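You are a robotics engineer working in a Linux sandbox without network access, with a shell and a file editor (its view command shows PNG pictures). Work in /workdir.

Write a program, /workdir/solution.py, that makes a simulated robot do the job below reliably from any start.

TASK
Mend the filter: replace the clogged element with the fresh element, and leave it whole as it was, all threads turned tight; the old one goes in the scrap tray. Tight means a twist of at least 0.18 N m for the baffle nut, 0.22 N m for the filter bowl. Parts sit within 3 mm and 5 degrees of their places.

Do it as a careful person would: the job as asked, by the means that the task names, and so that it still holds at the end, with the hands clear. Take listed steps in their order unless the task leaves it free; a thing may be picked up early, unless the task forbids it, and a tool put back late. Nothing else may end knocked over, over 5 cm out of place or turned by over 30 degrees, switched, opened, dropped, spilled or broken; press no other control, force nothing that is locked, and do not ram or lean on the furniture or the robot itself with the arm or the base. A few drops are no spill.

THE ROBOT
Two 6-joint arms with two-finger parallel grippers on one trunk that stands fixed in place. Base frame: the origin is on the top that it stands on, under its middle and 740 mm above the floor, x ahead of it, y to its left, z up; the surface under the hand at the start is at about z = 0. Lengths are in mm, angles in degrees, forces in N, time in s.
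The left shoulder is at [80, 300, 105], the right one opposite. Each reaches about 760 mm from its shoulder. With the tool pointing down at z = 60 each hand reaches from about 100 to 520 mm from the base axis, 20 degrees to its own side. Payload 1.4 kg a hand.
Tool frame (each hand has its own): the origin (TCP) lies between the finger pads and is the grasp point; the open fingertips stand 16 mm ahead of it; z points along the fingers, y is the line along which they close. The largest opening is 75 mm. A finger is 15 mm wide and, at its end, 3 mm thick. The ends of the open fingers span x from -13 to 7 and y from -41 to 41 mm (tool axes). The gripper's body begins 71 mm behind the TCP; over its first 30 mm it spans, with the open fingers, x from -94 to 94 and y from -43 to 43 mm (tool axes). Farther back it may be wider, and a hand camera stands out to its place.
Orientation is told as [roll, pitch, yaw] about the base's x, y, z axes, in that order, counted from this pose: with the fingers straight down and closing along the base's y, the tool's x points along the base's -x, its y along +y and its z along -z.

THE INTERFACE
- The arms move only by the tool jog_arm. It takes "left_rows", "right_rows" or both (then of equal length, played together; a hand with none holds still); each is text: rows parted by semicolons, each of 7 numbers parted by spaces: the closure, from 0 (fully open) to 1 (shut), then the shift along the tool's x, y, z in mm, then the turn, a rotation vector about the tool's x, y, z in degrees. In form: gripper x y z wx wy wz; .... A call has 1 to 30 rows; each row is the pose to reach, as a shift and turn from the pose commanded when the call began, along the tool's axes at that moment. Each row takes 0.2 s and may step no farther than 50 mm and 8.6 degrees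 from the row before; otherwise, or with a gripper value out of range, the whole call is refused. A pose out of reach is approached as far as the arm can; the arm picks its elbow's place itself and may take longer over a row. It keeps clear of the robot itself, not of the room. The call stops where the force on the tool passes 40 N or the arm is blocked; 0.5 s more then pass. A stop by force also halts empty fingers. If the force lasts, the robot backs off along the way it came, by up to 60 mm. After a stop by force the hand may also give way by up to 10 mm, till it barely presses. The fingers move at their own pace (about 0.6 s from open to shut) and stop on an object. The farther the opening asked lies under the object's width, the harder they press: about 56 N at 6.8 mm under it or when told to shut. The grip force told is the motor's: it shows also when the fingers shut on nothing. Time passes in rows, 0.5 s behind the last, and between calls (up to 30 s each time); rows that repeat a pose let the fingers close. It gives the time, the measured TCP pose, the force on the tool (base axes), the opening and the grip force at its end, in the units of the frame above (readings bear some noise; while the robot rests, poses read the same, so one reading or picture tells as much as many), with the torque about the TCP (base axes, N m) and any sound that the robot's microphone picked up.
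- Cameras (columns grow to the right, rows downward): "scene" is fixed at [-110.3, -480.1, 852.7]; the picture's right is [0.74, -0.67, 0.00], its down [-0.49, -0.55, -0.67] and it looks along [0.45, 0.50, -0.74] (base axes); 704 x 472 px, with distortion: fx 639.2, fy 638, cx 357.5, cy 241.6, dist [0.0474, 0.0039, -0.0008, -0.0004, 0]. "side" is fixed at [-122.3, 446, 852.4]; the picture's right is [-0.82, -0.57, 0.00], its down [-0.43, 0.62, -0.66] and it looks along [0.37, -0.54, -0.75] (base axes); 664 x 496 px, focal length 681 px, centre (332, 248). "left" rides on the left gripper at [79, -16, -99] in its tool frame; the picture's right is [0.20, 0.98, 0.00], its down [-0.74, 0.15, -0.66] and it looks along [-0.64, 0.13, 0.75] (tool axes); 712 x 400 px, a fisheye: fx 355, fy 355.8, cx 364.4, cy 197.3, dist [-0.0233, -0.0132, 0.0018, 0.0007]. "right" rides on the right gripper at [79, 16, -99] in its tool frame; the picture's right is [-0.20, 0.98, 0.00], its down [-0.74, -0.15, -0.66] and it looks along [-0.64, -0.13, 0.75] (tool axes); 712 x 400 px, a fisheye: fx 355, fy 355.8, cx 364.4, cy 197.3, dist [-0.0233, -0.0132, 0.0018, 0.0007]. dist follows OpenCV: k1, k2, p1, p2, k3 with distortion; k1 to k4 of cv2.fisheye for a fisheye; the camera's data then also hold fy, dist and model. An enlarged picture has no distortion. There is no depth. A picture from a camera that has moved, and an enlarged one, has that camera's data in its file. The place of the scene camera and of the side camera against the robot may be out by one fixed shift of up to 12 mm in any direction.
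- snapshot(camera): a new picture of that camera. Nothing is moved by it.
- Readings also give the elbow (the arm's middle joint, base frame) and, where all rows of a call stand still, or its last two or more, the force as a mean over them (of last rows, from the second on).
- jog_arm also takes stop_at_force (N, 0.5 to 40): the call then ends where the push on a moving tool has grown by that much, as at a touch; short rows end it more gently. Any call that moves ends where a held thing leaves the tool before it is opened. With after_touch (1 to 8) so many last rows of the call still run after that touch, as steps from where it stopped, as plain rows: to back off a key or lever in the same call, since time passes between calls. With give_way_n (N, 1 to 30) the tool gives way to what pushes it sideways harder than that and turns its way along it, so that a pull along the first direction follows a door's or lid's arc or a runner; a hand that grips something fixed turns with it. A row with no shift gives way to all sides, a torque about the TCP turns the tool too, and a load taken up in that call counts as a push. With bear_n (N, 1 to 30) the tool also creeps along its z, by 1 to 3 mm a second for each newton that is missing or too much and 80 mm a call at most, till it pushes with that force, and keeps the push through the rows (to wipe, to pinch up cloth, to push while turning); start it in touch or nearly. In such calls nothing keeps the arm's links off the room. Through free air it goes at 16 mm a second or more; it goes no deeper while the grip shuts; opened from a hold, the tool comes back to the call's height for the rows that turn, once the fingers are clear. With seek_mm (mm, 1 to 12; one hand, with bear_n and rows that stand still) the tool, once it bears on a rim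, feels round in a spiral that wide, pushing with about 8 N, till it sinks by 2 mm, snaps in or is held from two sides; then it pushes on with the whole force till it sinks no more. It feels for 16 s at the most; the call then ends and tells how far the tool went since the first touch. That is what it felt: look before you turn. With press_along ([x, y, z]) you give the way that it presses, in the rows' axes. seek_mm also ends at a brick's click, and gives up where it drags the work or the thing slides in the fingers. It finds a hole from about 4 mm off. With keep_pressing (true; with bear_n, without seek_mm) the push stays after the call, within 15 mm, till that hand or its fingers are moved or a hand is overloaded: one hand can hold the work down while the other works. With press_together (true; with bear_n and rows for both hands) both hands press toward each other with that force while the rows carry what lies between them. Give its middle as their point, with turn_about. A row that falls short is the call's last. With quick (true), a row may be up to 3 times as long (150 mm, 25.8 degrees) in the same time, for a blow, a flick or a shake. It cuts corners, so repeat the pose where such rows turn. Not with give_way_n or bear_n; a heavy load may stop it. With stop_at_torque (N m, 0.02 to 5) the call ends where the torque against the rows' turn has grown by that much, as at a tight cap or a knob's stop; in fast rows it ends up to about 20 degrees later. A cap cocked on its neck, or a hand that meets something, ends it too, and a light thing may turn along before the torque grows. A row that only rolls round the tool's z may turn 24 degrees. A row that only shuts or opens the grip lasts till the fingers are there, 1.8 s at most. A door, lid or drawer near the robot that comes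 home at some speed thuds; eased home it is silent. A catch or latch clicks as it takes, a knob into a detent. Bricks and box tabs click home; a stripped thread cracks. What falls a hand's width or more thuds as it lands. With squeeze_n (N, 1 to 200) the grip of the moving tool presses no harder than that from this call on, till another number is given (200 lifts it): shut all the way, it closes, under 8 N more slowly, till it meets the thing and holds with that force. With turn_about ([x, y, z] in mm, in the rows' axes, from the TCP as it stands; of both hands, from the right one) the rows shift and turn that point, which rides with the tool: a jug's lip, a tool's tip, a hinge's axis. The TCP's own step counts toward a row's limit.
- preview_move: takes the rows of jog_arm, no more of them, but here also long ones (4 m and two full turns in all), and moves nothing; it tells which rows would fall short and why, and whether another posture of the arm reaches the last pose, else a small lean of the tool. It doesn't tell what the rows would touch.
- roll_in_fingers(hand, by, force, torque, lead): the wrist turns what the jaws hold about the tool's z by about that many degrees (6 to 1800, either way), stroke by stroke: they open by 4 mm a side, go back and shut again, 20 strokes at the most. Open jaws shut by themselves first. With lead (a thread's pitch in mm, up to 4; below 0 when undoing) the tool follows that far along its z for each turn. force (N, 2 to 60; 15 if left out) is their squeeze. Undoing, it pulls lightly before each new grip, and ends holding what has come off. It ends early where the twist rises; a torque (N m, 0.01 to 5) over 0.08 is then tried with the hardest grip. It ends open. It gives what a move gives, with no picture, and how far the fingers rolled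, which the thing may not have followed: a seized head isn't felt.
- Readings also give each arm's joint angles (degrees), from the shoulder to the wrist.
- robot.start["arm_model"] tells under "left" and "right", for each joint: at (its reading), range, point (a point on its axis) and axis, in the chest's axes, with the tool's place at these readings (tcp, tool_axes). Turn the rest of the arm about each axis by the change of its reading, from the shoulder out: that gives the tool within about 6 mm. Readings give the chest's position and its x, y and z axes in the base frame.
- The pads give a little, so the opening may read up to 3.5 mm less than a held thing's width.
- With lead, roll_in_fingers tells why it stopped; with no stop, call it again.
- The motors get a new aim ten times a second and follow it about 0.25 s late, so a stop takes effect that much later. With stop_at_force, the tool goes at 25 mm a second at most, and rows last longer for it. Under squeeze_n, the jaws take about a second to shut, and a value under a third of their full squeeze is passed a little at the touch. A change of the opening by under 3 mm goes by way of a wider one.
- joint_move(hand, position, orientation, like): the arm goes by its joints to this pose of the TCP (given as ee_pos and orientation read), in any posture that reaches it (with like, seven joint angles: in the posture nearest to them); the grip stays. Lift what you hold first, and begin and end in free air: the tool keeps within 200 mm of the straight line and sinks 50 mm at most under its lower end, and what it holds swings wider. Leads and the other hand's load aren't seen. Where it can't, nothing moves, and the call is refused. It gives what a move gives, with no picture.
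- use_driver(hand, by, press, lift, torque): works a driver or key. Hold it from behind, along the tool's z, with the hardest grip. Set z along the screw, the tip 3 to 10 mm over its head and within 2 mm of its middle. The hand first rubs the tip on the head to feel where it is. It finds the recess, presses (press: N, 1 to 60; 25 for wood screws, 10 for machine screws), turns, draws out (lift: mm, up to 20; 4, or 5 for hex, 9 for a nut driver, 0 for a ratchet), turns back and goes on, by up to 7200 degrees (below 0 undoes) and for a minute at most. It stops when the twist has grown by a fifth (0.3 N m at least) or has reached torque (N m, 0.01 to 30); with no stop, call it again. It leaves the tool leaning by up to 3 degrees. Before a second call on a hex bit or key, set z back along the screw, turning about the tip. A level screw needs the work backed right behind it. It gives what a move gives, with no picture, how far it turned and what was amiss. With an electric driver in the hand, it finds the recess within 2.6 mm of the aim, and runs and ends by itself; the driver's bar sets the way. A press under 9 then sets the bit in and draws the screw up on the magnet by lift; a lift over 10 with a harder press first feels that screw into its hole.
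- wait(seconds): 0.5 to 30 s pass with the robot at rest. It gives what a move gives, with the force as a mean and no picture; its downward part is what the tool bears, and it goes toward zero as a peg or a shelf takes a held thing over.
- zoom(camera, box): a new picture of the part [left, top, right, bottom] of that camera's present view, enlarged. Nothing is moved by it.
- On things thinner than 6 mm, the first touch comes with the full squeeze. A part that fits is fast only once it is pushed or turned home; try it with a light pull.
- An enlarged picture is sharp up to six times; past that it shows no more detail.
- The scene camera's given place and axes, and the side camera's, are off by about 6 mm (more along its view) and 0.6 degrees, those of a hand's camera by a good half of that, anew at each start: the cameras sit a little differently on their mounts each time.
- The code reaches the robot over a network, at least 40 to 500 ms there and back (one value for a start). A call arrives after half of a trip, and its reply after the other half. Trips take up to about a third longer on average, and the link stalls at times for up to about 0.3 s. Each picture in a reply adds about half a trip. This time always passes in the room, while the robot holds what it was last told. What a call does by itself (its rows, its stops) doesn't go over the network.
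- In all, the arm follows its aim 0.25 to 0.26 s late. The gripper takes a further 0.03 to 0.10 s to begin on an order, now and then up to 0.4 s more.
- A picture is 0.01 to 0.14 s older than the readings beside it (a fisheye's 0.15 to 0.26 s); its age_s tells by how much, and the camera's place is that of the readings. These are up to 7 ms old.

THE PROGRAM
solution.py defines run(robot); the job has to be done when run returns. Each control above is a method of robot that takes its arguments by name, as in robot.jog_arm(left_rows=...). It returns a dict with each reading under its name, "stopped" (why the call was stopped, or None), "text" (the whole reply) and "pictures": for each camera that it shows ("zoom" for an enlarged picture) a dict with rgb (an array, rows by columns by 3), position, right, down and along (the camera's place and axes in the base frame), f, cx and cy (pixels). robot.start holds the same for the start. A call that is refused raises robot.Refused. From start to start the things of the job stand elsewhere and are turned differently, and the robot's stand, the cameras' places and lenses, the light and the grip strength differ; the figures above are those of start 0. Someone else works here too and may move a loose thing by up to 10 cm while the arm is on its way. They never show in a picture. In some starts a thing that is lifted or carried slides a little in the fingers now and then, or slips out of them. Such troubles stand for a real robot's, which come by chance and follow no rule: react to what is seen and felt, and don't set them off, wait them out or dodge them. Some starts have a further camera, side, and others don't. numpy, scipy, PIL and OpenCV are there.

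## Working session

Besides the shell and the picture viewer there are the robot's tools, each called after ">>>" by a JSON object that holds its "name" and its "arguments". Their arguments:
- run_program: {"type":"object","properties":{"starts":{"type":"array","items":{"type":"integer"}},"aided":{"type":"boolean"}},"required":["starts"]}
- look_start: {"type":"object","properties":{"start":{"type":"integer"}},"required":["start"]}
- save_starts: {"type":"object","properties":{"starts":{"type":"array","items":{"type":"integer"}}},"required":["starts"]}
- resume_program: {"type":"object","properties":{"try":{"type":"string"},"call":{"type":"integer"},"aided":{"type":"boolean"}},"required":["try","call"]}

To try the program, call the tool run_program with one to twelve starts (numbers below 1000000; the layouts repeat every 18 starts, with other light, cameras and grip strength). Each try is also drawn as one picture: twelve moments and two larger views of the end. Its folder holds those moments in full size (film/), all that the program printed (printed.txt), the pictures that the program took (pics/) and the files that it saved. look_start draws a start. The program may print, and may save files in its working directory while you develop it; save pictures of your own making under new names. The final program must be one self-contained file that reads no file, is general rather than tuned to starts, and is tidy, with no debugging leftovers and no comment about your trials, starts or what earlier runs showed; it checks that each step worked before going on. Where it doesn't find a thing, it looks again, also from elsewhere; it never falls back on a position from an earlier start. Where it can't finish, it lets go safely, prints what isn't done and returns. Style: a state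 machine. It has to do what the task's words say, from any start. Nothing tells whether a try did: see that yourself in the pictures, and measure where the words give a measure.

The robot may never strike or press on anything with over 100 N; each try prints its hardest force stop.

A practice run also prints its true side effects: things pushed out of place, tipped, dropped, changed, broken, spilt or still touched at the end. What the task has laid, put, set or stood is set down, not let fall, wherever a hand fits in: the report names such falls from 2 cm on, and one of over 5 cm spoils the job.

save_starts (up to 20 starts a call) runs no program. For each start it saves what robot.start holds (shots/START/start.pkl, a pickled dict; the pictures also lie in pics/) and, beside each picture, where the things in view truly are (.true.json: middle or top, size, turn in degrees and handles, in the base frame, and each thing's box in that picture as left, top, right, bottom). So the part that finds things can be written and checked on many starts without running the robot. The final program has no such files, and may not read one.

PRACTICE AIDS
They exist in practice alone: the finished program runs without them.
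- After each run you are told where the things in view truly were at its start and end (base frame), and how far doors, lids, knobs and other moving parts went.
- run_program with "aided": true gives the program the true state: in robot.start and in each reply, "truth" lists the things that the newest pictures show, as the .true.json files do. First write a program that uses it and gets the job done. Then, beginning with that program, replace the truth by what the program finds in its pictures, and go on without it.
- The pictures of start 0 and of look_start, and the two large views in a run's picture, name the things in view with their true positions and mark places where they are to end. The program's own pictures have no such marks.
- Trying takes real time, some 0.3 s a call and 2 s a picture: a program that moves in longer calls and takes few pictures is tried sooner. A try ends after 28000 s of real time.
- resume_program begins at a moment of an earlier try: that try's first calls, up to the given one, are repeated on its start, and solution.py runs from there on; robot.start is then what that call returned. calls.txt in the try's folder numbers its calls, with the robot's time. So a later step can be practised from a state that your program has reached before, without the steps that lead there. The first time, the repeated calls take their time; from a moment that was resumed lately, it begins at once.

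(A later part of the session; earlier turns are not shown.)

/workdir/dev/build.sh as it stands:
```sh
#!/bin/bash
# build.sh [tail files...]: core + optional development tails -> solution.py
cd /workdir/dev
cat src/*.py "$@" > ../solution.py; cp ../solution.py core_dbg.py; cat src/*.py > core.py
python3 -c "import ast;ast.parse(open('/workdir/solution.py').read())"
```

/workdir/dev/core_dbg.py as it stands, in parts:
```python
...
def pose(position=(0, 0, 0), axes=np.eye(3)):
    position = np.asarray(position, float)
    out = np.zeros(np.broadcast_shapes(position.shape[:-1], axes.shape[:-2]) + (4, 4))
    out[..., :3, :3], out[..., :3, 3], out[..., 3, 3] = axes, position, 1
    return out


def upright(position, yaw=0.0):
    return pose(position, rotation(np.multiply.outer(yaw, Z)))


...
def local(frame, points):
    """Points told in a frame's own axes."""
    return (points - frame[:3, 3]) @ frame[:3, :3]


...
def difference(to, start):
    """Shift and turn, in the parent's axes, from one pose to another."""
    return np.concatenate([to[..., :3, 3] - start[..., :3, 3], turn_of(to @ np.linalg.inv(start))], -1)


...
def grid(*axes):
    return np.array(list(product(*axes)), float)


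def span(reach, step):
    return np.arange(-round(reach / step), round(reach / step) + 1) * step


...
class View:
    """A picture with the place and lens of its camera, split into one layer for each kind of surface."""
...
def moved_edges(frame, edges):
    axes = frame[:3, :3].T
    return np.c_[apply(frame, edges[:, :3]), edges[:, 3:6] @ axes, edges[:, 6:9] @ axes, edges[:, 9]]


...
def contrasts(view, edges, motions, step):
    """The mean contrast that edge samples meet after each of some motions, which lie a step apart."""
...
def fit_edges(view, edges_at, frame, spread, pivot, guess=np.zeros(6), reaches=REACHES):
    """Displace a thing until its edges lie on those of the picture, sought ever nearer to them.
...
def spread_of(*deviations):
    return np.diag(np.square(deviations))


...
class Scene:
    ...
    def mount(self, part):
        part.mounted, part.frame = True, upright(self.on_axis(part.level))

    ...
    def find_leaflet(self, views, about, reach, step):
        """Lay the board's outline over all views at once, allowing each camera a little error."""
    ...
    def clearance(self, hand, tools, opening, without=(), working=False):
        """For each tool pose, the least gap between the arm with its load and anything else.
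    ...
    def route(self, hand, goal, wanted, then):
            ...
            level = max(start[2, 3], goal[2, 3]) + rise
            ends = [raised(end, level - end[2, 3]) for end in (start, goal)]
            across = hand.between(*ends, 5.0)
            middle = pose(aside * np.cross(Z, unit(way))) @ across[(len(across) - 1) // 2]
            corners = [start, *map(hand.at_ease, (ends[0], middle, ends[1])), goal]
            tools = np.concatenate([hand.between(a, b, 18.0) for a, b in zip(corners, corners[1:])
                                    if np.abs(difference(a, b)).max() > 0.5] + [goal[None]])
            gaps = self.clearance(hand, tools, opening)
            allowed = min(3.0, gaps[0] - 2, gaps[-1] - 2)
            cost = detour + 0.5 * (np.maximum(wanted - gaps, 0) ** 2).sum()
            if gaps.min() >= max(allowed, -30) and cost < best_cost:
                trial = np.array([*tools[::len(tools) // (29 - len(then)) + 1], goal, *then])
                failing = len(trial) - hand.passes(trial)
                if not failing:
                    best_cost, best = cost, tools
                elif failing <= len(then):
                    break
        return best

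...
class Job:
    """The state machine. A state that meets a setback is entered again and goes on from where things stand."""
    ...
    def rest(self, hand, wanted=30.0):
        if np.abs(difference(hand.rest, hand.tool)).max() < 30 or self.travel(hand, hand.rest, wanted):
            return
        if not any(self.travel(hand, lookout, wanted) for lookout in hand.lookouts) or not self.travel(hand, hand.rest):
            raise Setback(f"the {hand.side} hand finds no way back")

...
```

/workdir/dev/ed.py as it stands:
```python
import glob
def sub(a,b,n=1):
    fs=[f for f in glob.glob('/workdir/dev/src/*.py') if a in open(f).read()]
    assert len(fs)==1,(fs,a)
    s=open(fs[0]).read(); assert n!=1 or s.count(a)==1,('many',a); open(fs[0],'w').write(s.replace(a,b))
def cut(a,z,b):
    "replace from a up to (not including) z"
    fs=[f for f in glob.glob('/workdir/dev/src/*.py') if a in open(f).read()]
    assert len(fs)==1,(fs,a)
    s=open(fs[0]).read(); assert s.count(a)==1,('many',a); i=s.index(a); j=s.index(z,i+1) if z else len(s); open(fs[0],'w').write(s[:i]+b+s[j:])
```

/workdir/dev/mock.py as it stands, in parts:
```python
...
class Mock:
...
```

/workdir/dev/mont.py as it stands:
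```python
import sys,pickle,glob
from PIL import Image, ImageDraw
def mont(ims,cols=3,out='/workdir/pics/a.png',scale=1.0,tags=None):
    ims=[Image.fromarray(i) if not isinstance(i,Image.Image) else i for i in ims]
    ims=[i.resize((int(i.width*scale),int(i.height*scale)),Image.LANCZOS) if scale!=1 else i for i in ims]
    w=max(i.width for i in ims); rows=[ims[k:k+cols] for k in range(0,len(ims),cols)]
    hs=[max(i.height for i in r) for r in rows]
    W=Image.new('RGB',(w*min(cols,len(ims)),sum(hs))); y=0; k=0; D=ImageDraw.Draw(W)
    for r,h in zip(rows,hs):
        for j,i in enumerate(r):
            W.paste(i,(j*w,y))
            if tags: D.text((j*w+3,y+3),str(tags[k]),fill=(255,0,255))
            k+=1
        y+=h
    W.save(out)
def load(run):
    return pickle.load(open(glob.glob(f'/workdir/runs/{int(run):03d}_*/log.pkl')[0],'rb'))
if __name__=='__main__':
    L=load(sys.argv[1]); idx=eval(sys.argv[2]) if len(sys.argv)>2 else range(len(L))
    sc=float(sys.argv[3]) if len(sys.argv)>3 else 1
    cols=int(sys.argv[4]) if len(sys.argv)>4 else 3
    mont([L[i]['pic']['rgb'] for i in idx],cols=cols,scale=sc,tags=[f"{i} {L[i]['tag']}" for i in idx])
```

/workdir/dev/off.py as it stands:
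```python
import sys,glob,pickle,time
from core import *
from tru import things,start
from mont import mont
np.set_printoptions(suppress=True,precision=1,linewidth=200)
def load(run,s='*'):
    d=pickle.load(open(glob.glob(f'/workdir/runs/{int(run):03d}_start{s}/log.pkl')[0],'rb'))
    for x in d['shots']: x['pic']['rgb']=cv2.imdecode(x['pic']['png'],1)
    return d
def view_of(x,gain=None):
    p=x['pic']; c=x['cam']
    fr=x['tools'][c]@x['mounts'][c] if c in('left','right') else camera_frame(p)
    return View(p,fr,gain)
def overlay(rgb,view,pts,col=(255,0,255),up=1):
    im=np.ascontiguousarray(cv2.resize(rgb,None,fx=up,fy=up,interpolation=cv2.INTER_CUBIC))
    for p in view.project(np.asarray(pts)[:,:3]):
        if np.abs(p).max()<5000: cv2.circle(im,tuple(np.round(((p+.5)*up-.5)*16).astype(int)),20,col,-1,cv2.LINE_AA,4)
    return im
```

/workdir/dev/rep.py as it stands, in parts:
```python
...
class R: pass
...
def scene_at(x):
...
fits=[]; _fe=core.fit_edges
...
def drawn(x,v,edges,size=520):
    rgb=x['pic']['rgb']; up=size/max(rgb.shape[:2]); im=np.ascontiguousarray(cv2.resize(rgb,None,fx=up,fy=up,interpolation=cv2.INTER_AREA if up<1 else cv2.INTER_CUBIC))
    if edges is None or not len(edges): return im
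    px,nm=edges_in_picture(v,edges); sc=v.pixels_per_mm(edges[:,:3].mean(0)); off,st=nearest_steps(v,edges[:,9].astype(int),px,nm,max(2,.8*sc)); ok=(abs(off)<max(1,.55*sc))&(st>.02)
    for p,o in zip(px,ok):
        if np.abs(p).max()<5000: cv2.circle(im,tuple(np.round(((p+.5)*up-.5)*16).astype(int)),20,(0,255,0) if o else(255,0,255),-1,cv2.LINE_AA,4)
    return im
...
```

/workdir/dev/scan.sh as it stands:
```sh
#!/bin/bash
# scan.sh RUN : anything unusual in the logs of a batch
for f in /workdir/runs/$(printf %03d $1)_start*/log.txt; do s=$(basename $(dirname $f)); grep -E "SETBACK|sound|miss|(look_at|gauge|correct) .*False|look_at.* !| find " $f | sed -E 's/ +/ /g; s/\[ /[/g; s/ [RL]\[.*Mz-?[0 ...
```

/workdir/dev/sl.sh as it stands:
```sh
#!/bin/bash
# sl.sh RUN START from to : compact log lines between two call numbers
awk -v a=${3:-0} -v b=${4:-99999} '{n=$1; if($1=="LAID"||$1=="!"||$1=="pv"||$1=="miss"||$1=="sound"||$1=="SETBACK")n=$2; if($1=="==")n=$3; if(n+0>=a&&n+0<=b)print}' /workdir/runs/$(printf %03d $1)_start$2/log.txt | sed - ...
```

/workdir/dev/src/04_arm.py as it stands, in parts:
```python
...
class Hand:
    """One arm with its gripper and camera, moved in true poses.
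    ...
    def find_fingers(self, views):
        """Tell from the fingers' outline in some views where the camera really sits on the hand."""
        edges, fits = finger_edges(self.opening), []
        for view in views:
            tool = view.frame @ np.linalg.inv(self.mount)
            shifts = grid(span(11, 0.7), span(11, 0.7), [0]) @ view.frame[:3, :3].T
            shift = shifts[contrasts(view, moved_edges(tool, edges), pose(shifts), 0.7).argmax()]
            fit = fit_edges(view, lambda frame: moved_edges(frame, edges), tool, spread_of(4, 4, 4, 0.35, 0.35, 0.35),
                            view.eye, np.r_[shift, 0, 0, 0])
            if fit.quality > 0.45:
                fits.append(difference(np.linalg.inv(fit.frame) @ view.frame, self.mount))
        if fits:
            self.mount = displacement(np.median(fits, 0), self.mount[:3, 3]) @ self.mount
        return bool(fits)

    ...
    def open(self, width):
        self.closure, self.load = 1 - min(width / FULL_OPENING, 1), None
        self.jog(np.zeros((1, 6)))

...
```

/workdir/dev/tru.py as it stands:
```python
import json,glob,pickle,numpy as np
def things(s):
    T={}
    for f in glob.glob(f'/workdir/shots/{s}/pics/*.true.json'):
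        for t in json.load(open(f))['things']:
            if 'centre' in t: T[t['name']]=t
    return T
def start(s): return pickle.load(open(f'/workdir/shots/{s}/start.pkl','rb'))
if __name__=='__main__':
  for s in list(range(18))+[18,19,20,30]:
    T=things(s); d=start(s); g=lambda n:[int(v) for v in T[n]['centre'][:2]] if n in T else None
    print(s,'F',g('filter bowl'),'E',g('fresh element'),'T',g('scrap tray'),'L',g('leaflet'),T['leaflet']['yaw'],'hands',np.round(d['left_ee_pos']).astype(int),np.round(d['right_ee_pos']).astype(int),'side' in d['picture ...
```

```bash
cd /workdir/dev; export OMP_NUM_THREADS=1; cat > t52.py <<'E'
"first moves on saved starts"
from mock import *
def first(n,verbose=False):
    m=Mock(n); J=m.job=Job(m); S=J.scene; T=things(n); m.state='SURVEY'
    true=upright([*T['leaflet']['centre'][:2],0],T['leaflet']['yaw']+90)
    S.find_leaflet(map(fixed_view, m.start["pictures"].values()), pose(510 * X), 210, 12)
    est=S.leaflet.frame; out=[]; rt=S.route
    def route(h,*a):
        g0=S.clearance(h,h.tool[None],75)[0]; t=rt(h,*a); S.leaflet.frame=true; t0=S.clearance(h,h.tool[None],75)[0]
        out.append('%s g0 %.0f true %.0f '%(h.side[0],g0,t0)+('none' if t is None else 'min true %.0f'%S.clearance(h,t,75).min())); S.leaflet.frame=est
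        return t
    S.route=route
    for h in J.hands:
        try: J.rest(h,50)
        except Setback as e: out.append('FAIL')
    print(n,'side' in m.start['pictures'],'err',difference(est,true)[[0,1,5]].round(),np.round(m.start['left_ee_pos']),out[:3],'FAIL' in out)
    return J
if __name__=='__main__':
    for n in eval(sys.argv[1]): first(n)
E
timeout 560 python3 t52.py '[2,20,236]+list(range(1010,1335,18))'
```

```text
2 True err [ 11. -15.   5.] [400. 300. 110.] ['r g0 49 true 65 min true 49', 'l g0 -14 true -25 min true -24'] False
20 True err [11. -1. -0.] [398. 300. 113.] ['r g0 63 true 65 min true 50', 'l g0 -23 true -23 min true -23'] False
236 True err [-1. 14. -0.] [401. 298. 119.] ['r g0 78 true 65 min true 48', 'l g0 -36 true -26 none', 'l g0 -36 true -26 none'] True
1010 True err [11. 14. -0.] [400. 297. 112.] ['r g0 77 true 64 min true 49', 'l g0 -40 true -27 none', 'l g0 -40 true -27 none'] True
1028 True err [-1. -1. -0.] [398. 298. 111.] ['r g0 64 true 65 min true 47', 'l g0 -25 true -26 min true -26'] False
1046 True err [11. 14. -0.] [399. 299. 113.] ['r g0 77 true 65 min true 49', 'l g0 -37 true -25 none', 'l g0 -37 true -25 none'] True
1064 True err [11. -1. -0.] [399. 299. 114.] ['r g0 63 true 65 min true 50', 'l g0 -24 true -24 min true -24'] False
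1082 True err [-1. -1. -0.] [399. 300. 114.] ['r g0 64 true 65 min true 48', 'l g0 -24 true -24 min true -24'] False
1100 True err [-1. -1. -0.] [401. 298. 119.] ['r g0 64 true 65 min true 48', 'l g0 -25 true -26 min true -26'] False
1118 True err [11. 14. -0.] [400. 298. 109.] ['r g0 78 true 65 min true 47', 'l g0 -39 true -26 none', 'l g0 -39 true -26 none'] True
1136 True err [11. 14. -0.] [398. 298. 112.] ['r g0 77 true 65 min true 46', 'l g0 -38 true -26 none', 'l g0 -38 true -26 none'] True
1154 True err [11. 14. -0.] [400. 298. 108.] ['r g0 77 true 65 min true 47', 'l g0 -38 true -26 none', 'l g0 -38 true -26 none'] True
1172 True err [-1. -1. -0.] [399. 299. 110.] ['r g0 64 true 65 min true 47', 'l g0 -24 true -25 min true -25'] False
1190 True err [-1. -1. -0.] [398. 300. 121.] ['r g0 64 true 65 min true 51', 'l g0 -23 true -23 min true -23'] False
1208 True err [-1. -1. -5.] [398. 299. 111.] ['r g0 65 true 65 min true 47', 'l g0 -19 true -24 min true -24'] False
1226 True err [-1. 14. -0.] [399. 299. 114.] ['r g0 78 true 65 min true 50', 'l g0 -36 true -24 none', 'l g0 -36 true -24 none'] True
1244 True err [11. 14. -0.] [398. 299. 115.] ['r g0 77 true 65 min true 49', 'l g0 -37 true -25 none', 'l g0 -37 true -25 none'] True
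1262 True err [-1. -1. -0.] [398. 300. 113.] ['r g0 64 true 65 min true 50', 'l g0 -23 true -23 min true -23'] False
1280 True err [-1. -1. -0.] [399. 298. 117.] ['r g0 64 true 65 min true 49', 'l g0 -25 true -25 min true -25'] False
1298 True err [-1. 14. -0.] [399. 298. 117.] ['r g0 78 true 65 min true 47', 'l g0 -36 true -25 none', 'l g0 -36 true -25 none'] True
1316 True err [-1. -1. -0.] [399. 300. 114.] ['r g0 64 true 65 min true 50', 'l g0 -23 true -24 min true -24'] False
1334 True err [11. 14. -0.] [400. 300. 110.] ['r g0 77 true 65 min true 49', 'l g0 -37 true -25 none', 'l g0 -37 true -25 none'] True
```

```bash
cd /workdir/dev; ./sl.sh 41 243 139 420 175 | grep -vE "^[0-9]+ [0-9]+s (lift|comes_up)" | awk '/grip/{c++; if(c>3 && $0!~/!/ && c%6) next} {print}' | head -90
```

```text
139 224s grip bowl L[2.4 1. 90.6] y-142 l14 w54.4 F[0 0 1] Mz-0.05 hold [-2.5 0.1 37.7] 14 -0
144 236s grip bowl L[2. 1. 92.6] y-142 l14 w54.7 F[-1 1 1] Mz0.00 hold [-2.2 -0.1 38.8] 14 0
148 245s grip bowl L[2.9 1.7 92.9] y-142 l14 w54.8 F[0 1 0] Mz0.00 hold [-3.3 0.1 38.3] 14 -0
169 285s grip bowl L[2. 0.8 94. ] y-142 l14 w55.2 F[1 -1 0] Mz-0.04 hold [-2.1 0.2 38. ] 14 -0
173 292s gauge bowl True L[-4.9 -1.4 156.1] y10 l14 w54.9 F[0 0 0] Mz-0.01 hold [-2.8 0.2 37.8] 14 -0 q0.84 n121 me [-2.1 -1. 166.8] t1 true [-1. 1. 166.] t1
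176 298s approach left tilt 14 aside 0 merit 27 rank 0
177 298s gauge bowl True L[-144.4 75.6 72.9] y-72 l14 w54.9 F[0 0 0] Mz0.01 hold [-2.9 0.1 38. ] 14 -0 q0.94 n135 me [-143.7 72.7 83.4] t1 true [-141. 79. 82.] t1
180 305s lower bowl 1.2 L[-146. 73.1 39.2] y-73 l14 w54.9 F[0 0 4] Mz0.01
183 309s look_at bowl True L[-145.7 73.5 123.8] y-73 l14 w75.0 F[1 2 -2] Mz-0.03 q0.97 n141 me [-144.4 71.7 49.5] t0 true [-142. 78. 49.] t0
== REMOVE_NUT 183 cpu 16
191 328s approach right tilt 0 aside -88 merit 11 rank 0
192 328s correct True R[1.7 0.1 160.9] y-33 l3 w50.1 F[-1 0 0] Mz0.00 d [0.4 -0.6 1.3 0.4 -0.6 0. ] q0.86 n102
195 332s correct True R[0.7 1.1 112.8] y-33 l0 w50.1 F[0 0 0] Mz0.01 d [0.5 0.4 0.1 0. 0. 0. ] q0.83 n83
196 335s grip nut ! R[1.6 1.6 111.4] y-33 l0 w31.6 F[-1 0 0] Mz0.04
== REMOVE_NUT 198 cpu 17
202 343s approach right tilt 7 aside -88 merit 10 rank 0
203 343s correct True R[-1.4 0.6 159.5] y-33 l7 w50.7 F[1 -1 -1] Mz-0.01 d [-0.7 -0.4 -0.5 0. 0.4 0. ] q0.87 n92
206 347s correct True R[-2.1 1.3 109.4] y-33 l7 w50.7 F[0 1 1] Mz0.00 d [-0.3 0.6 -0.3 -0.1 -0.1 0. ] q0.84 n80
208 351s grip nut ! R[-0.2 3. 112.5] y-34 l7 w32.0 F[1 0 0] Mz0.07
== REMOVE_NUT 210 cpu 18
214 359s approach right tilt 14 aside -88 merit 10 rank 0
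215 359s correct True R[-2.1 1.6 160.7] y-33 l14 w51.1 F[-1 0 0] Mz0.03 d [-0.7 0.1 -1. 0.1 0.3 0. ] q0.82 n71
218 363s correct True R[-3.1 2.8 108.5] y-33 l14 w51.1 F[2 4 2] Mz-0.02 d [-1.7 1. -2.4 -0.8 -0.2 0. ] q0.81 n60
220 367s grip nut ! R[-0.7 3.5 113.2] y-33 l14 w31.6 F[0 1 0] Mz-0.02
SETBACK 220 the grip on the baffle nut is 32 mm wide
== REMOVE_NUT 222 cpu 19
226 375s approach right tilt 7 aside -88 merit 7 rank 0
227 375s correct True R[-2.1 1.2 160.7] y-33 l7 w50.0 F[-1 -1 -1] Mz0.01 d [-0.4 1.4 0.9 0.1 -0. 0.1] q0.86 n95
230 379s correct True R[-0.5 1.9 112.2] y-33 l7 w50.0 F[0 1 1] Mz0.00 d [0.5 -0.1 -0. 0.1 -0.1 0. ] q0.83 n80
231 382s grip nut ! R[0.8 3. 112.2] y-33 l7 w31.5 F[1 2 1] Mz0.04
== REMOVE_NUT 233 cpu 20
237 390s approach right tilt 0 aside -88 merit 8 rank 0
238 390s correct True R[0.2 -0.6 160.5] y-33 l2 w50.6 F[-4 -2 -3] Mz0.00 d [0.3 -0.3 0.5 0. -0.2 -0. ] q0.92 n107
241 394s correct True R[2.4 -1. 114. ] y-34 l0 w50.6 F[0 0 0] Mz0.01 d [0.8 -0.8 0.1 0.2 0. -0. ] q0.85 n85
244 398s grip nut ! R[0.9 1.8 114.4] y-33 l0 w31.9 F[-3 -4 -1] Mz0.01
== REMOVE_NUT 246 cpu 21
250 407s approach right tilt 14 aside -88 merit 7 rank 0
251 407s correct True R[-3.9 0.5 158.3] y-34 l14 w49.7 F[-1 -1 -1] Mz-0.01 d [-1.7 -0.1 -1.9 0.1 0.6 -0. ] q0.83 n75
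254 411s correct True R[-2.3 3.1 111.1] y-33 l15 w49.7 F[0 0 1] Mz-0.01 d [-0.4 1.4 -1.4 -0.5 -0.3 -0.1] q0.81 n63
256 415s grip nut ! R[-0.3 3.6 110.9] y-33 l14 w31.6 F[0 -1 0] Mz0.06
SETBACK 256 the grip on the baffle nut is 32 mm wide
== REMOVE_NUT 258 cpu 21
266 437s approach left tilt 7 aside -80 merit 6 rank 0
267 437s correct True L[1.4 -0.3 159.3] y-134 l10 w49.8 F[0 1 -1] Mz0.01 d [0.1 0.1 -1. 0.1 0. 0.1] q0.87 n89
270 441s correct True L[-1.4 0.6 112.7] y-134 l7 w49.8 F[-1 0 -1] Mz0.00 d [-0.5 -0.4 0.6 0. -0. -0. ] q0.83 n70
296 502s grip nut L[0.6 0.2 116.2] y-134 l7 w23.6 F[0 1 1] Mz0.02 hold [-0.5 -0.2 23.9] 7 0
300 509s correct True L[3.7 3.1 115.9] y-133 l6 w50.6 F[0 -2 1] Mz-0.02 d [0.4 0.6 -0.8 0. -0.1 0. ] q0.87 n58
324 564s grip nut L[1.8 1.6 118.8] y-133 l7 w24.3 F[-1 1 0] Mz0.04 hold [-2.4 -0. 23.7] 7 0
330 574s correct True L[3.6 1.4 118.9] y-133 l7 w50.7 F[0 0 1] Mz-0.01 d [0.1 0.4 -0.5 0. -0.1 0. ] q0.82 n60
344 604s approach left tilt 7 aside 0 merit 19 rank 0
345 604s gauge nut True L[-144.1 -92.6 62.3] y-79 l7 w24.7 F[-1 1 1] Mz0.02 hold [-1.7 -0.1 23.6] 7 0 q0.95 n52 me [-143.7 -94.4 47.7] t0 true [-145. -87. 46.] t0
349 612s lower nut 2.0 L[-145.8 -92.2 25.5] y-80 l7 w24.7 F[1 0 4] Mz-0.02
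352 615s look_at nut True L[-146.2 -91.1 65.1] y-80 l6 w50.0 F[0 -3 -1] Mz-0.04 q0.93 n55 me [-145.1 -92.5 10.9] t0 true [-145. -85. 9.] t0
== SCRAP_CLOGGED 352 cpu 24
357 623s approach left tilt 14 aside 0 merit 9 rank 0
358 623s correct True L[-2.5 1.7 130.6] y-54 l14 w55.2 F[2 -1 0] Mz0.00 d [0.1 0.3 0.3 0.1 -0.1 -0.1] q0.84 n78
361 627s correct True L[-1.7 1.9 82.9] y-54 l14 w55.2 F[1 -1 0] Mz0.01 d [0.4 0.5 0.2 0.1 -0.1 -0. ] q0.85 n58
364 632s gauge clogged True L[-0.9 2.9 141.6] y-54 l15 w29.3 F[-1 1 0] Mz0.00 hold [-2.7 0. 32.4] 14 -0 q0.78 n77 me [0.6 0.7 129.2] t0 true [0. 0. 129.] t0
367 638s approach left tilt 14 aside 0 merit 6 rank 0
368 638s look_at tray True L[1.1 220.6 97.1] y-19 l14 w29.3 F[0 -1 1] Mz-0.01 q0.74 n52 me [2.4 222.2 0. ] t0 true [10. 220. 13.] t0
369 638s gauge clogged True L[1.1 220.6 97.1] y-19 l14 w29.3 F[0 -1 1] Mz-0.01 hold [-2.8 -0.1 32.3] 15 0 q0.77 n76 me [3.6 219.8 84.8] t1 true [12. 218. 86.] t0
372 646s lower clogged -1.2 L[0.3 222.3 35. ] y-19 l15 w29.3 F[0 1 6] Mz-0.01
375 649s look_at clogged True L[-0.8 224. 78.8] y-19 l15 w55.3 F[0 -1 0] Mz-0.01 q0.90 n90 me [3.7 222.2 22.4] t0 true [12. 220. 24.] t0
378 653s look_at tray True L[-51.6 240.5 132.1] y-19 l1 w55.3 F[1 0 1] Mz0.00 q0.71 n50 me [1. 223.1 0. ] t0 true [10. 220. 13.] t0
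379 653s look_at clogged True L[-51.6 240.5 132.1] y-19 l1 w55.3 F[1 0 1] Mz0.00 q0.93 n93 me [4.2 222.7 20.8] t0 true [12. 220. 24.] t0
== FIT_FRESH 379 cpu 25
385 666s approach right tilt 7 aside 0 merit 11 rank 0
386 666s look_at fresh True R[-11.5 -135.1 78.8] y40 l7 w54.6 F[0 0 0] Mz-0.02 q0.98 n98 me [-7.3 -117.9 21.3] t0 true [-15. -124. 20.] t0
394 678s gauge fresh True R[-8.4 -119.1 70.5] y40 l7 w29.2 F[1 0 -1] Mz0.01 hold [-0.2 3.1 31.6] 7 0 q0.95 n86 me [-6.2 -121.4 58.9] t0 true [-12. -128. 57.] t0
397 683s approach right tilt 7 aside 0 merit 15 rank 0
398 683s correct fresh True R[-4.1 -7.9 143.6] y54 l7 w29.2 F[0 -2 -2] Mz-0.03 d [-1.9 -8.7 0.7 -0.8 0.6 -0.2] q0.89 n96
399 683s gauge fresh True R[-4.1 -7.9 143.6] y54 l7 w29.2 F[0 -2 -2] Mz-0.03 hold [-1.2 3.4 32.5] 7 0 q0.94 n84 me [-0.5 -8.9 131.2] t0 true [0. -9. 130.] t0
404 693s lower fresh 2.1 R[-2.8 2.5 84.6] y55 l7 w29.2 F[2 3 5] Mz0.01
407 702s correct True R[-2.8 2.3 124.8] y55 l7 w55.6 F[1 2 0] Mz-0.03 d [-0.9 -1.3 -1. 0.5 -0.2 0.4] q0.88 n94
== FIT_NUT 407 cpu 27
415 723s approach left tilt 14 aside 0 merit 6 rank 0
416 723s look_at nut True L[-142.8 -91.5 71.4] y-80 l14 w50.4 F[0 -1 1] Mz0.04 q0.97 n58 me [-144.3 -93.6 10.8] t0 true [-145. -85. 9.] t0
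```

```bash
cd /workdir/dev; python3 rep.py 41 243 '[74,77,98,101,119,137]'
```

```text
(no output)
```

View /workdir/pics/a.png

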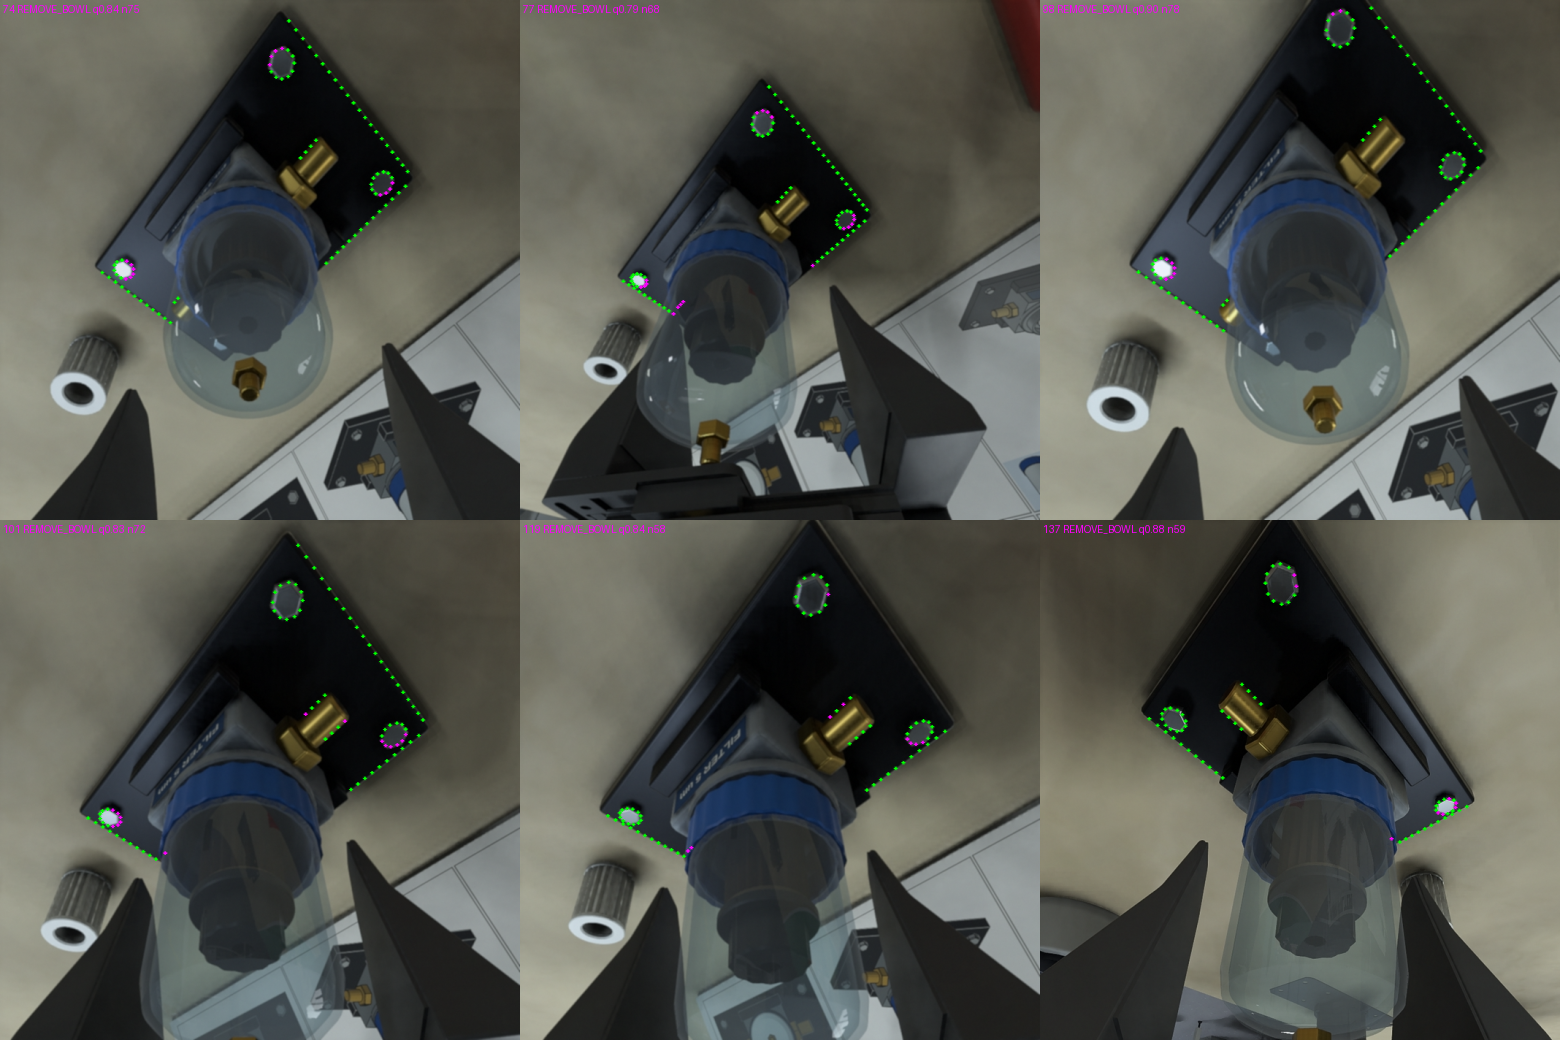

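```bash
cd /workdir/dev; export OMP_NUM_THREADS=1; cat off.py; cat > t53.py <<'E'
"finger fits"
from rep import *
ims=[];tags=[]
for run,s,side in eval(sys.argv[1]):
    d=load(run,s); xs=[x for x in d['shots'] if x['cam']==side][:3]
    for x in xs:
        S,h,v=scene_at(x); v=View(x['pic'],h.tool@h.mount,None); del fits[:]; m0=h.mount.copy(); ok=h.find_fingers([v]); f,e=fits[-1]
        print(run,s,side,x['n'],ok,'q%.2f n%d'%(f.quality,f.count),np.round(h.mount[:3,3],1),np.round(difference(h.mount,m0),1),'gain',v.gain.round(2), 'w',h.opening)
        ims.append(drawn(x,v,e,520)); tags.append('%s %d q%.2f'%(s,x['n'],f.quality))
mont(ims,cols=3,tags=tags)
E
python3 t53.py '[(41,243,"right"),(41,243,"left")]'; grep -h find_fingers ../runs/041_start237/log.txt
```

```text
import sys,glob,pickle,time
from core import *
from tru import things,start
from mont import mont
np.set_printoptions(suppress=True,precision=1,linewidth=200)
def load(run,s='*'):
    d=pickle.load(open(glob.glob(f'/workdir/runs/{int(run):03d}_start{s}/log.pkl')[0],'rb'))
    for x in d['shots']: x['pic']['rgb']=cv2.imdecode(x['pic']['png'],1)
    return d
def view_of(x,gain=None):
    p=x['pic']; c=x['cam']
    fr=x['tools'][c]@x['mounts'][c] if c in('left','right') else camera_frame(p)
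    return View(p,fr,gain)
def overlay(rgb,view,pts,col=(255,0,255),up=1):
    im=np.ascontiguousarray(cv2.resize(rgb,None,fx=up,fy=up,interpolation=cv2.INTER_CUBIC))
    for p in view.project(np.asarray(pts)[:,:3]):
        if np.abs(p).max()<5000: cv2.circle(im,tuple(np.round(((p+.5)*up-.5)*16).astype(int)),20,col,-1,cv2.LINE_AA,4)
    return im
41 243 right 11 True q0.53 n81 [ 79.6  14.1 -94.9] [ 3.8 -0.1  2.4  0.1  0.2 -0.1] gain [1.2 1.1 1. ] w 75.1
41 243 right 14 True q0.48 n74 [ 80.9  14.9 -96.8] [ 5.   0.8  0.6  0.1  0.2 -0.1] gain [1.3 1.2 1.1] w 75.1
41 243 right 17 True q0.53 n81 [ 76.9  20.  -92.5] [ 1.1  5.8  4.9 -0.2  0.3 -0. ] gain [1.3 1.1 1. ] w 75.1
41 243 left 42 True q0.99 n152 [ 77.5 -15.9 -94.3] [-1.7  1.   6.5 -0.2  0.1  0.1] gain [1.3 1.2 1.1] w 75.0
41 243 left 45 True q0.92 n141 [ 77.5 -16.  -94.4] [-1.7  1.   6.4 -0.2  0.1  0.1] gain [1.3 1.1 1. ] w 75.0
41 243 left 48 True q1.00 n154 [ 77.5 -15.9 -94.1] [-1.7  1.1  6.7 -0.2  0.   0.1] gain [1.2 1.1 1. ] w 75.0
23 30s find_fingers  True [ 83.4  18.  -98.8]
51 71s find_fingers  True [  81.3  -15.4 -102.4]
```

View /workdir/pics/a.png

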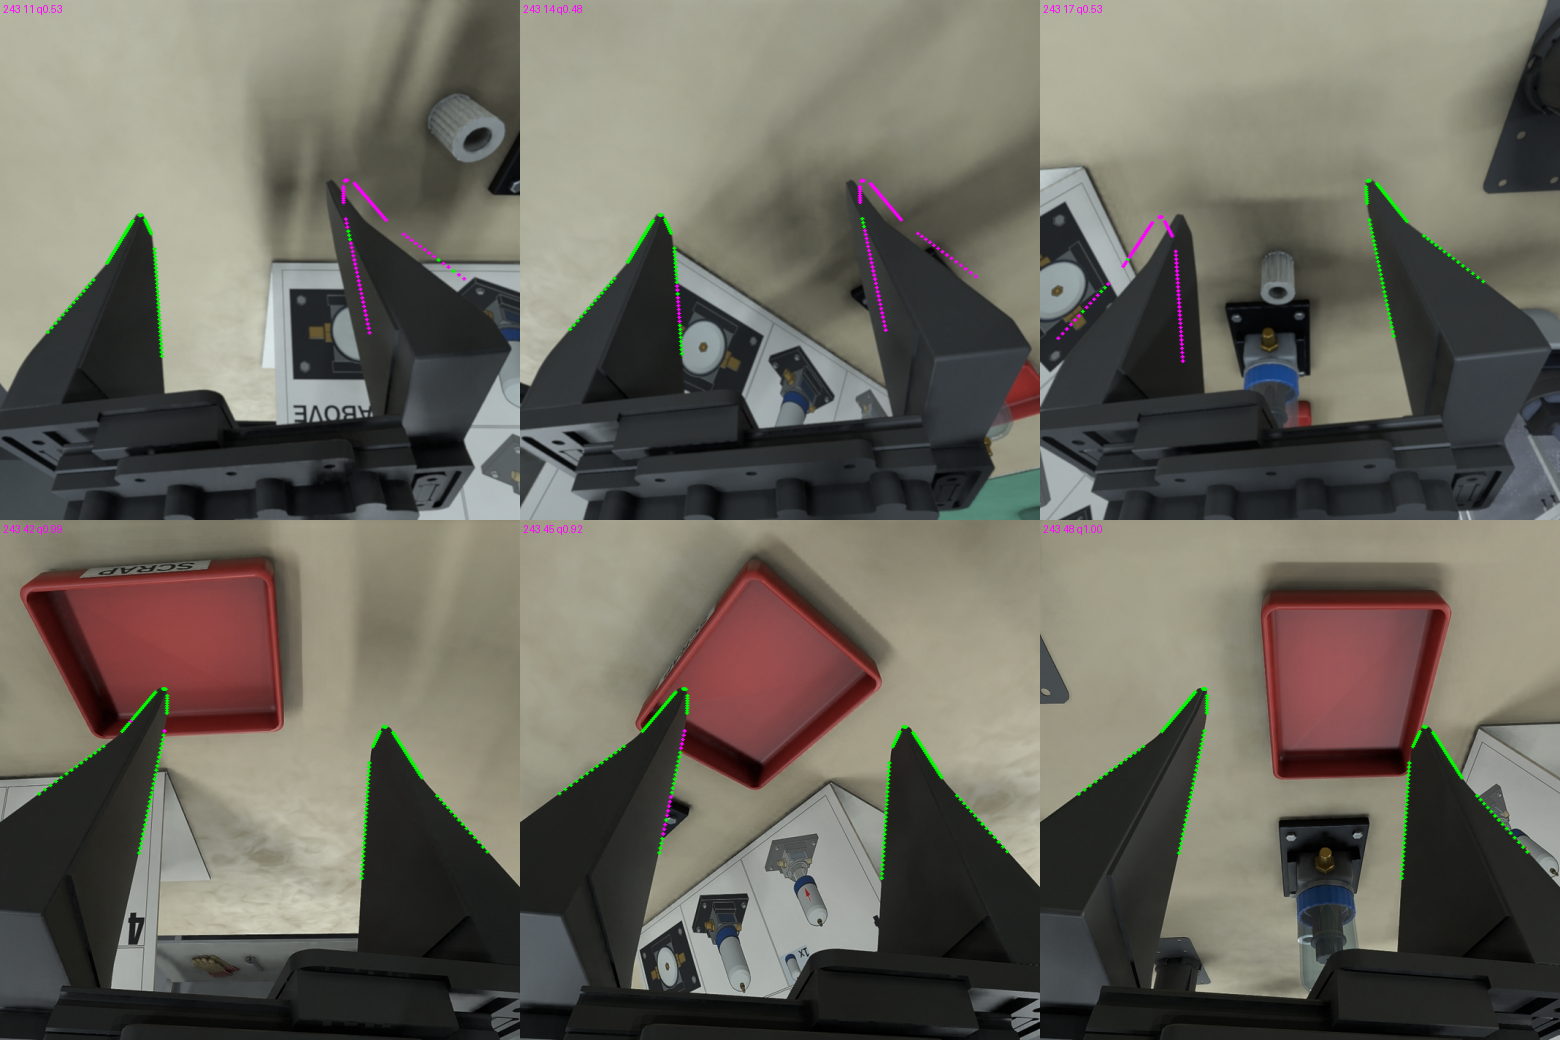

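```bash
cd /workdir/dev; export OMP_NUM_THREADS=1; python3 - <<'E'
from ed import *
sub('''            shifts = grid(span(11, 0.7), span(11, 0.7), [0]) @ view.frame[:3, :3].T
            shift = shifts[contrasts(view, moved_edges(tool, edges), pose(shifts), 0.7).argmax()]
            fit = fit_edges(view, lambda frame: moved_edges(frame, edges), tool, spread_of(4, 4, 4, 0.35, 0.35, 0.35),
                            view.eye, np.r_[shift, 0, 0, 0])
            if fit.quality > 0.45:
''','''            shifts = grid(span(15, 1), span(15, 1), span(20, 4)) @ view.frame[:3, :3].T
            shift = shifts[contrasts(view, moved_edges(tool, edges), pose(shifts), 1.0).argmax()]
            fit = fit_edges(view, lambda frame: moved_edges(frame, edges), tool, spread_of(5, 5, 5, 0.35, 0.35, 0.35),
                            view.eye, np.r_[shift, 0, 0, 0])
            if fit.quality > 0.65:
''')
sub('''            allowed = min(3.0, gaps[0] - 2, gaps[-1] - 2)
''','''            allowed = min(3.0, max(gaps[0] - 2, -90), max(gaps[-1] - 2, -30))
''')
sub('if gaps.min() >= max(allowed, -30) and cost < best_cost:','if gaps.min() >= allowed and cost < best_cost:')
E
./build.sh trace.py; ls ../runs/*/log.pkl | sed -E 's/.*runs\/([0-9]+)_.*/\1/' | uniq -c | tr '\n' ' '
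cat > t54.py <<'E'
"finger fits over recorded runs"
from rep import *
import re
for run in eval(sys.argv[1]):
  for f in sorted(glob.glob('/workdir/runs/%03d_start*/log.pkl'%run)):
    s=f.split('start')[1].split('/')[0]; d=pickle.load(open(f,'rb')); out=[]
    for side in('right','left'):
        xs=[x for x in d['shots'] if x['cam']==side]
        if len(xs)<4: continue
        old=xs[3]['hands'][side]['mount']; vs=[]
        for x in xs[:3]:
            x['pic']['rgb']=cv2.imdecode(x['pic']['png'],1); hd=x['hands'][side]; vs.append(View(x['pic'],hd['tool']@hd['mount'],None))
        r=R(); r.start=start(0) if 'h' not in globals() else r0.start; r0=r; h=Hand(r,side); h.mount=hd['mount'].copy(); h.opening=hd['opening']; m0=h.mount.copy(); del fits[:]; t=time.time()
        ok=h.find_fingers(vs); out.append('%s q%s cam%s vs old %.1f'%(side[0],' '.join('%.0f'%(100*a[0].quality) for a in fits),(local(m0,h.mount[:3,3])).round().astype(int),np.linalg.norm(difference(h.mount,old)[:3])))
    print(run,s,' | '.join(out),flush=True)
E
timeout 550 python3 t54.py '[41,40]'
```

```text
      1 003       6 004       3 005       1 006       1 007       1 008       2 009       1 010       1 011       1 012       1 013       1 014       1 015       1 016       1 017       1 018       1 019       1 020       1 021       6 023       1 024       6 025       1 027      12 028      11 030       2 031       1 032      10 033      12 034      10 036       3 038      12 039      12 040      12 041 41 235 r q100 62 100 cam[-2 -1 -2] vs old 0.0 | l q100 92 98 cam[ 2 -1 -1] vs old 0.0
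41 236 
41 237 r q89 75 97 cam[-1 -4 -3] vs old 0.0 | l q88 90 90 cam[ 2 -1 -3] vs old 0.0
41 238 r q97 35 100 cam[-2  0  6] vs old 0.0 | l q100 93 100 cam[ 3 -1  0] vs old 0.0
41 239 r q100 91 100 cam[ 2 -3 -3] vs old 0.0 | l q92 92 97 cam[ 0 -1  0] vs old 0.0
41 240 r q100 89 100 cam[-5 -5  2] vs old 0.1 | l q97 89 97 cam[ 0 -1  8] vs old 0.1
41 241 r q99 57 100 cam[ 4 -5  5] vs old 0.1 | l q100 90 93 cam[ 1 -4 -2] vs old 0.0
41 242 r q100 93 100 cam[-2  1 -3] vs old 0.0 | l q98 93 98 cam[-3  2  1] vs old 0.0
41 243 r q96 78 97 cam[  2  -3 -12] vs old 12.0 | l q99 92 100 cam[ 1 -3  6] vs old 0.0
41 244 r q89 75 97 cam[ 4 -3 -2] vs old 0.1 | l q99 88 86 cam[ 0  0 -3] vs old 0.0
41 245 r q100 80 90 cam[2 3 1] vs old 0.0 | l q100 99 93 cam[ 0 -1 -4] vs old 0.0
41 246 r q95 88 97 cam[-2 -1  0] vs old 0.0 | l q100 94 97 cam[-2  1  0] vs old 0.0
40 223 r q97 56 100 cam[-2 -1  2] vs old 0.1 | l q99 92 94 cam[ 0 -1  2] vs old 0.0
40 224 r q100 88 99 cam[1 0 5] vs old 0.0 | l q88 68 93 cam[ 2 -3 -6] vs old 0.0
40 225 r q95 80 99 cam[-4 -5 -2] vs old 0.1 | l q93 79 99 cam[-5 -1  3] vs old 0.2
40 226 r q93 93 99 cam[-3  0  5] vs old 0.0 | l q99 95 95 cam[ 2  0 -3] vs old 0.0
40 227 r q99 77 89 cam[ 3 -3  4] vs old 0.1 | l q100 100 94 cam[ 2 -3 -5] vs old 0.0
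40 228 r q97 86 95 cam[5 0 0] vs old 0.1 | l q100 88 93 cam[ 1 -6 -4] vs old 0.0
40 229 r q100 60 100 cam[ 0 -1  0] vs old 0.0 | l q100 95 100 cam[-1 -3  6] vs old 0.0
40 230 r q99 84 100 cam[-2 -1 -1] vs old 0.0 | l q93 99 88 cam[ 2  0 -1] vs old 0.0
40 231 r q86 60 100 cam[ 2 -2 -8] vs old 0.0 | l q100 88 93 cam[-2 -2 -2] vs old 0.0
40 232 r q99 81 100 cam[-1  2 -2] vs old 0.0 | l q100 94 97 cam[-3 -4  3] vs old 0.1
40 233 r q100 76 100 cam[ 3 -1  5] vs old 0.0 | l q97 96 97 cam[-6  0 -4] vs old 0.1
40 234 r q95 74 100 cam[-1 -2 -1] vs old 0.0 | l q98 95 97 cam[ 4 -1 -4] vs old 0.1
```

```bash
cd /workdir/dev; export OMP_NUM_THREADS=1; n=$(grep SETBACK ../runs/041_start237/log.txt | awk '{print $2}'); awk -v n=$n '{k=$1; if($1=="SETBACK"||$1=="!"||$1=="miss")k=$2; if($1=="==")k=$3; if(k>=n-32&&k<=n+22)print}' ../runs/041_start237/log.txt | sed -E 's/ +/ /g; s/\[ /[/g' | cut -c1-170; ./scan.sh 41 130 4 | grep -v -E "^(236|243)"
```

```text
255 462s approach right tilt 14 aside -20 merit 11 rank 0
256 462s look_at fresh True R[-89. -153.2 79. ] y24 l14 w55.5 F[0 0 0] Mz0.00 q0.28 n28 me [-85.7 -148.7 23. ] t0 true [-83. -150. 20.] t0
262 474s grip fresh R[-86.4 -150.2 34.7] y24 l14 w28.9 F[0 0 0] Mz0.04 hold [-1.3 0. 31.7] 14 -0
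263 475s lift fresh R[-87.1 -150.5 71.9] y24 l14 w28.9 F[0 -1 0] Mz0.05
264 475s gauge fresh True R[-87.1 -150.5 71.9] y24 l14 w28.9 F[0 -1 0] Mz0.05 hold [-2.5 -0.2 31.9] 15 0 q0.83 n79 me [-85.1 -149.5 59.9] t1 true [-82. -152. 57.] t0
267 480s approach right tilt 15 aside 0 merit 19 rank 0
268 480s correct fresh True R[-0.4 -1.6 144. ] y52 l16 w28.9 F[-1 -2 0] Mz0.00 d [-0.8 -0.1 -0.6 -0.1 0.1 0. ] q0.91 n86
269 480s gauge fresh True R[-0.4 -1.6 144. ] y52 l16 w28.9 F[-1 -2 0] Mz0.00 hold [-2.6 -0.2 32.1] 15 0 q0.86 n81 me [1.1 0.5 131.9] t0 true [1. 1. 131.] t1
272 489s lower fresh 0.8 R[-1.5 -1.3 82.9] y53 l16 w28.7 F[0 1 5] Mz0.01
274 492s lift R[-1.7 -2.4 128.7] y53 l15 w55.2 F[0 0 0] Mz-0.02
274 492s let_go fresh R[-1.7 -2.4 128.7] y53 l15 w55.2 F[0 0 0] Mz-0.02
275 492s correct True R[-2.1 -2.6 128.3] y53 l15 w55.2 F[0 0 0] Mz-0.02 d [-0.4 -0.2 -0.5 -0. 0. 0.1] q0.85 n67
== FIT_NUT 275 cpu 18
279 501s approach right tilt 7 aside -10 merit 10 rank 0
280 501s look_at nut True R[59.6 -241.7 71. ] y-1 l7 w51.0 F[0 2 0] Mz0.00 q0.97 n57 me [60.8 -242. 7. ] t0 true [64. -236. 9.] t0
284 508s grip nut ! R[58.6 -242. 18.3] y-1 l7 w30.3 F[-1 0 -1] Mz-0.01
SETBACK 284 the grip on the baffle nut is 30 mm wide
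286 511s lift R[60.6 -241.7 60.2] y-1 l6 w74.9 F[1 0 0] Mz0.01
286 511s let_go R[60.6 -241.7 60.2] y-1 l6 w74.9 F[1 0 0] Mz0.01
== FIT_NUT 286 cpu 19
290 516s approach right tilt 14 aside 0 merit 9 rank 0
291 516s look_at nut True R[59. -244.6 66.7] y9 l14 w50.0 F[2 1 1] Mz0.01 q0.97 n58 me [61.5 -241.9 7.9] t0 true [64. -237. 9.] t0
295 522s grip nut R[58.4 -240.9 21.2] y9 l14 w24.6 F[-3 0 0] Mz0.02 hold [-2.9 -0.1 22.3] 14 0
296 524s lift nut R[57.6 -241.7 57. ] y9 l14 w24.6 F[0 0 0] Mz0.00
297 524s gauge nut True R[57.6 -241.7 57. ] y9 l14 w24.6 F[0 0 0] Mz0.00 hold [-2.7 -0.1 21.6] 14 0 q0.93 n52 me [60.2 -241.1 44.5] t0 true [63. -236. 44.] t1
301 532s approach right tilt 14 aside 88 merit 13 rank 0
302 532s correct nut True R[0.7 -2.8 129.5] y141 l14 w24.6 F[-2 0 -1] Mz0.02 d [-1.1 -0.7 -0.2 -0.1 0.3 -0.2] q0.80 n56
303 532s gauge nut True R[0.7 -2.8 129.5] y141 l14 w24.6 F[-2 0 -1] Mz0.02 hold [-3.4 -0.1 22.4] 14 0 q0.87 n48 me [-1.8 -0.5 116.2] t1 true [-2. 0. 116.] t1
235: 46 58s correct False d [0. 0. 0. -0. 0. -0.]
237: SETBACK 284 the grip on the baffle nut is 30 mm wide
238: 50 74s correct False d [0. 0. 0. 0. -0. 0.] q0.00 n0
238: 213 401s gauge clogged False hold [1.2 -0.3 31.2] 5 0 q0.48 n47 me [15.9 217.4 85.3] t2 true [15. 218. 81.] t0
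238: 346 665s look_at bowl False q1.00 n147 me [-98.8 91. 48.5] t0 true [-98. 87. 49.] t0
241: 46 70s correct False d [0. 0. 0. -0. 0. -0.]
241: 213 411s gauge clogged False hold [-1.6 -0.1 30.3] 14 -0 q0.55 n48 me [20.3 216.8 90. ] t1 true [8. 217. 85.] t1
242: 18 24s correct False d [0. 0. 0. 0. -0. 0.] q0.55 n17
242: 46 62s correct False d [0. 0. 0. 0. -0. 0.] q0.41 n20
```

```bash
cd /workdir/dev; export OMP_NUM_THREADS=1; timeout 560 python3 t52.py '[2,236,1010,1046,1118,1136,1154,1226,1244,1298,1334]'
```

```text
2 True err [ 11. -15.   5.] [400. 300. 110.] ['r g0 49 true 65 min true 49', 'l g0 -14 true -25 min true -24'] False
236 True err [-1. 14. -0.] [401. 298. 119.] ['r g0 78 true 65 min true 48', 'l g0 -36 true -26 min true -26'] False
1010 True err [11. 14. -0.] [400. 297. 112.] ['r g0 77 true 64 min true 49', 'l g0 -40 true -27 min true -27'] False
1046 True err [11. 14. -0.] [399. 299. 113.] ['r g0 77 true 65 min true 49', 'l g0 -37 true -25 min true -24'] False
1118 True err [11. 14. -0.] [400. 298. 109.] ['r g0 78 true 65 min true 47', 'l g0 -39 true -26 min true -26'] False
1136 True err [11. 14. -0.] [398. 298. 112.] ['r g0 77 true 65 min true 46', 'l g0 -38 true -26 min true -25'] False
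1154 True err [11. 14. -0.] [400. 298. 108.] ['r g0 77 true 65 min true 47', 'l g0 -38 true -26 min true -26'] False
1226 True err [-1. 14. -0.] [399. 299. 114.] ['r g0 78 true 65 min true 50', 'l g0 -36 true -24 min true -24'] False
1244 True err [11. 14. -0.] [398. 299. 115.] ['r g0 77 true 65 min true 49', 'l g0 -37 true -25 min true -25'] False
1298 True err [-1. 14. -0.] [399. 298. 117.] ['r g0 78 true 65 min true 47', 'l g0 -36 true -25 min true -25'] False
1334 True err [11. 14. -0.] [400. 300. 110.] ['r g0 77 true 65 min true 49', 'l g0 -37 true -25 min true -24'] False
```

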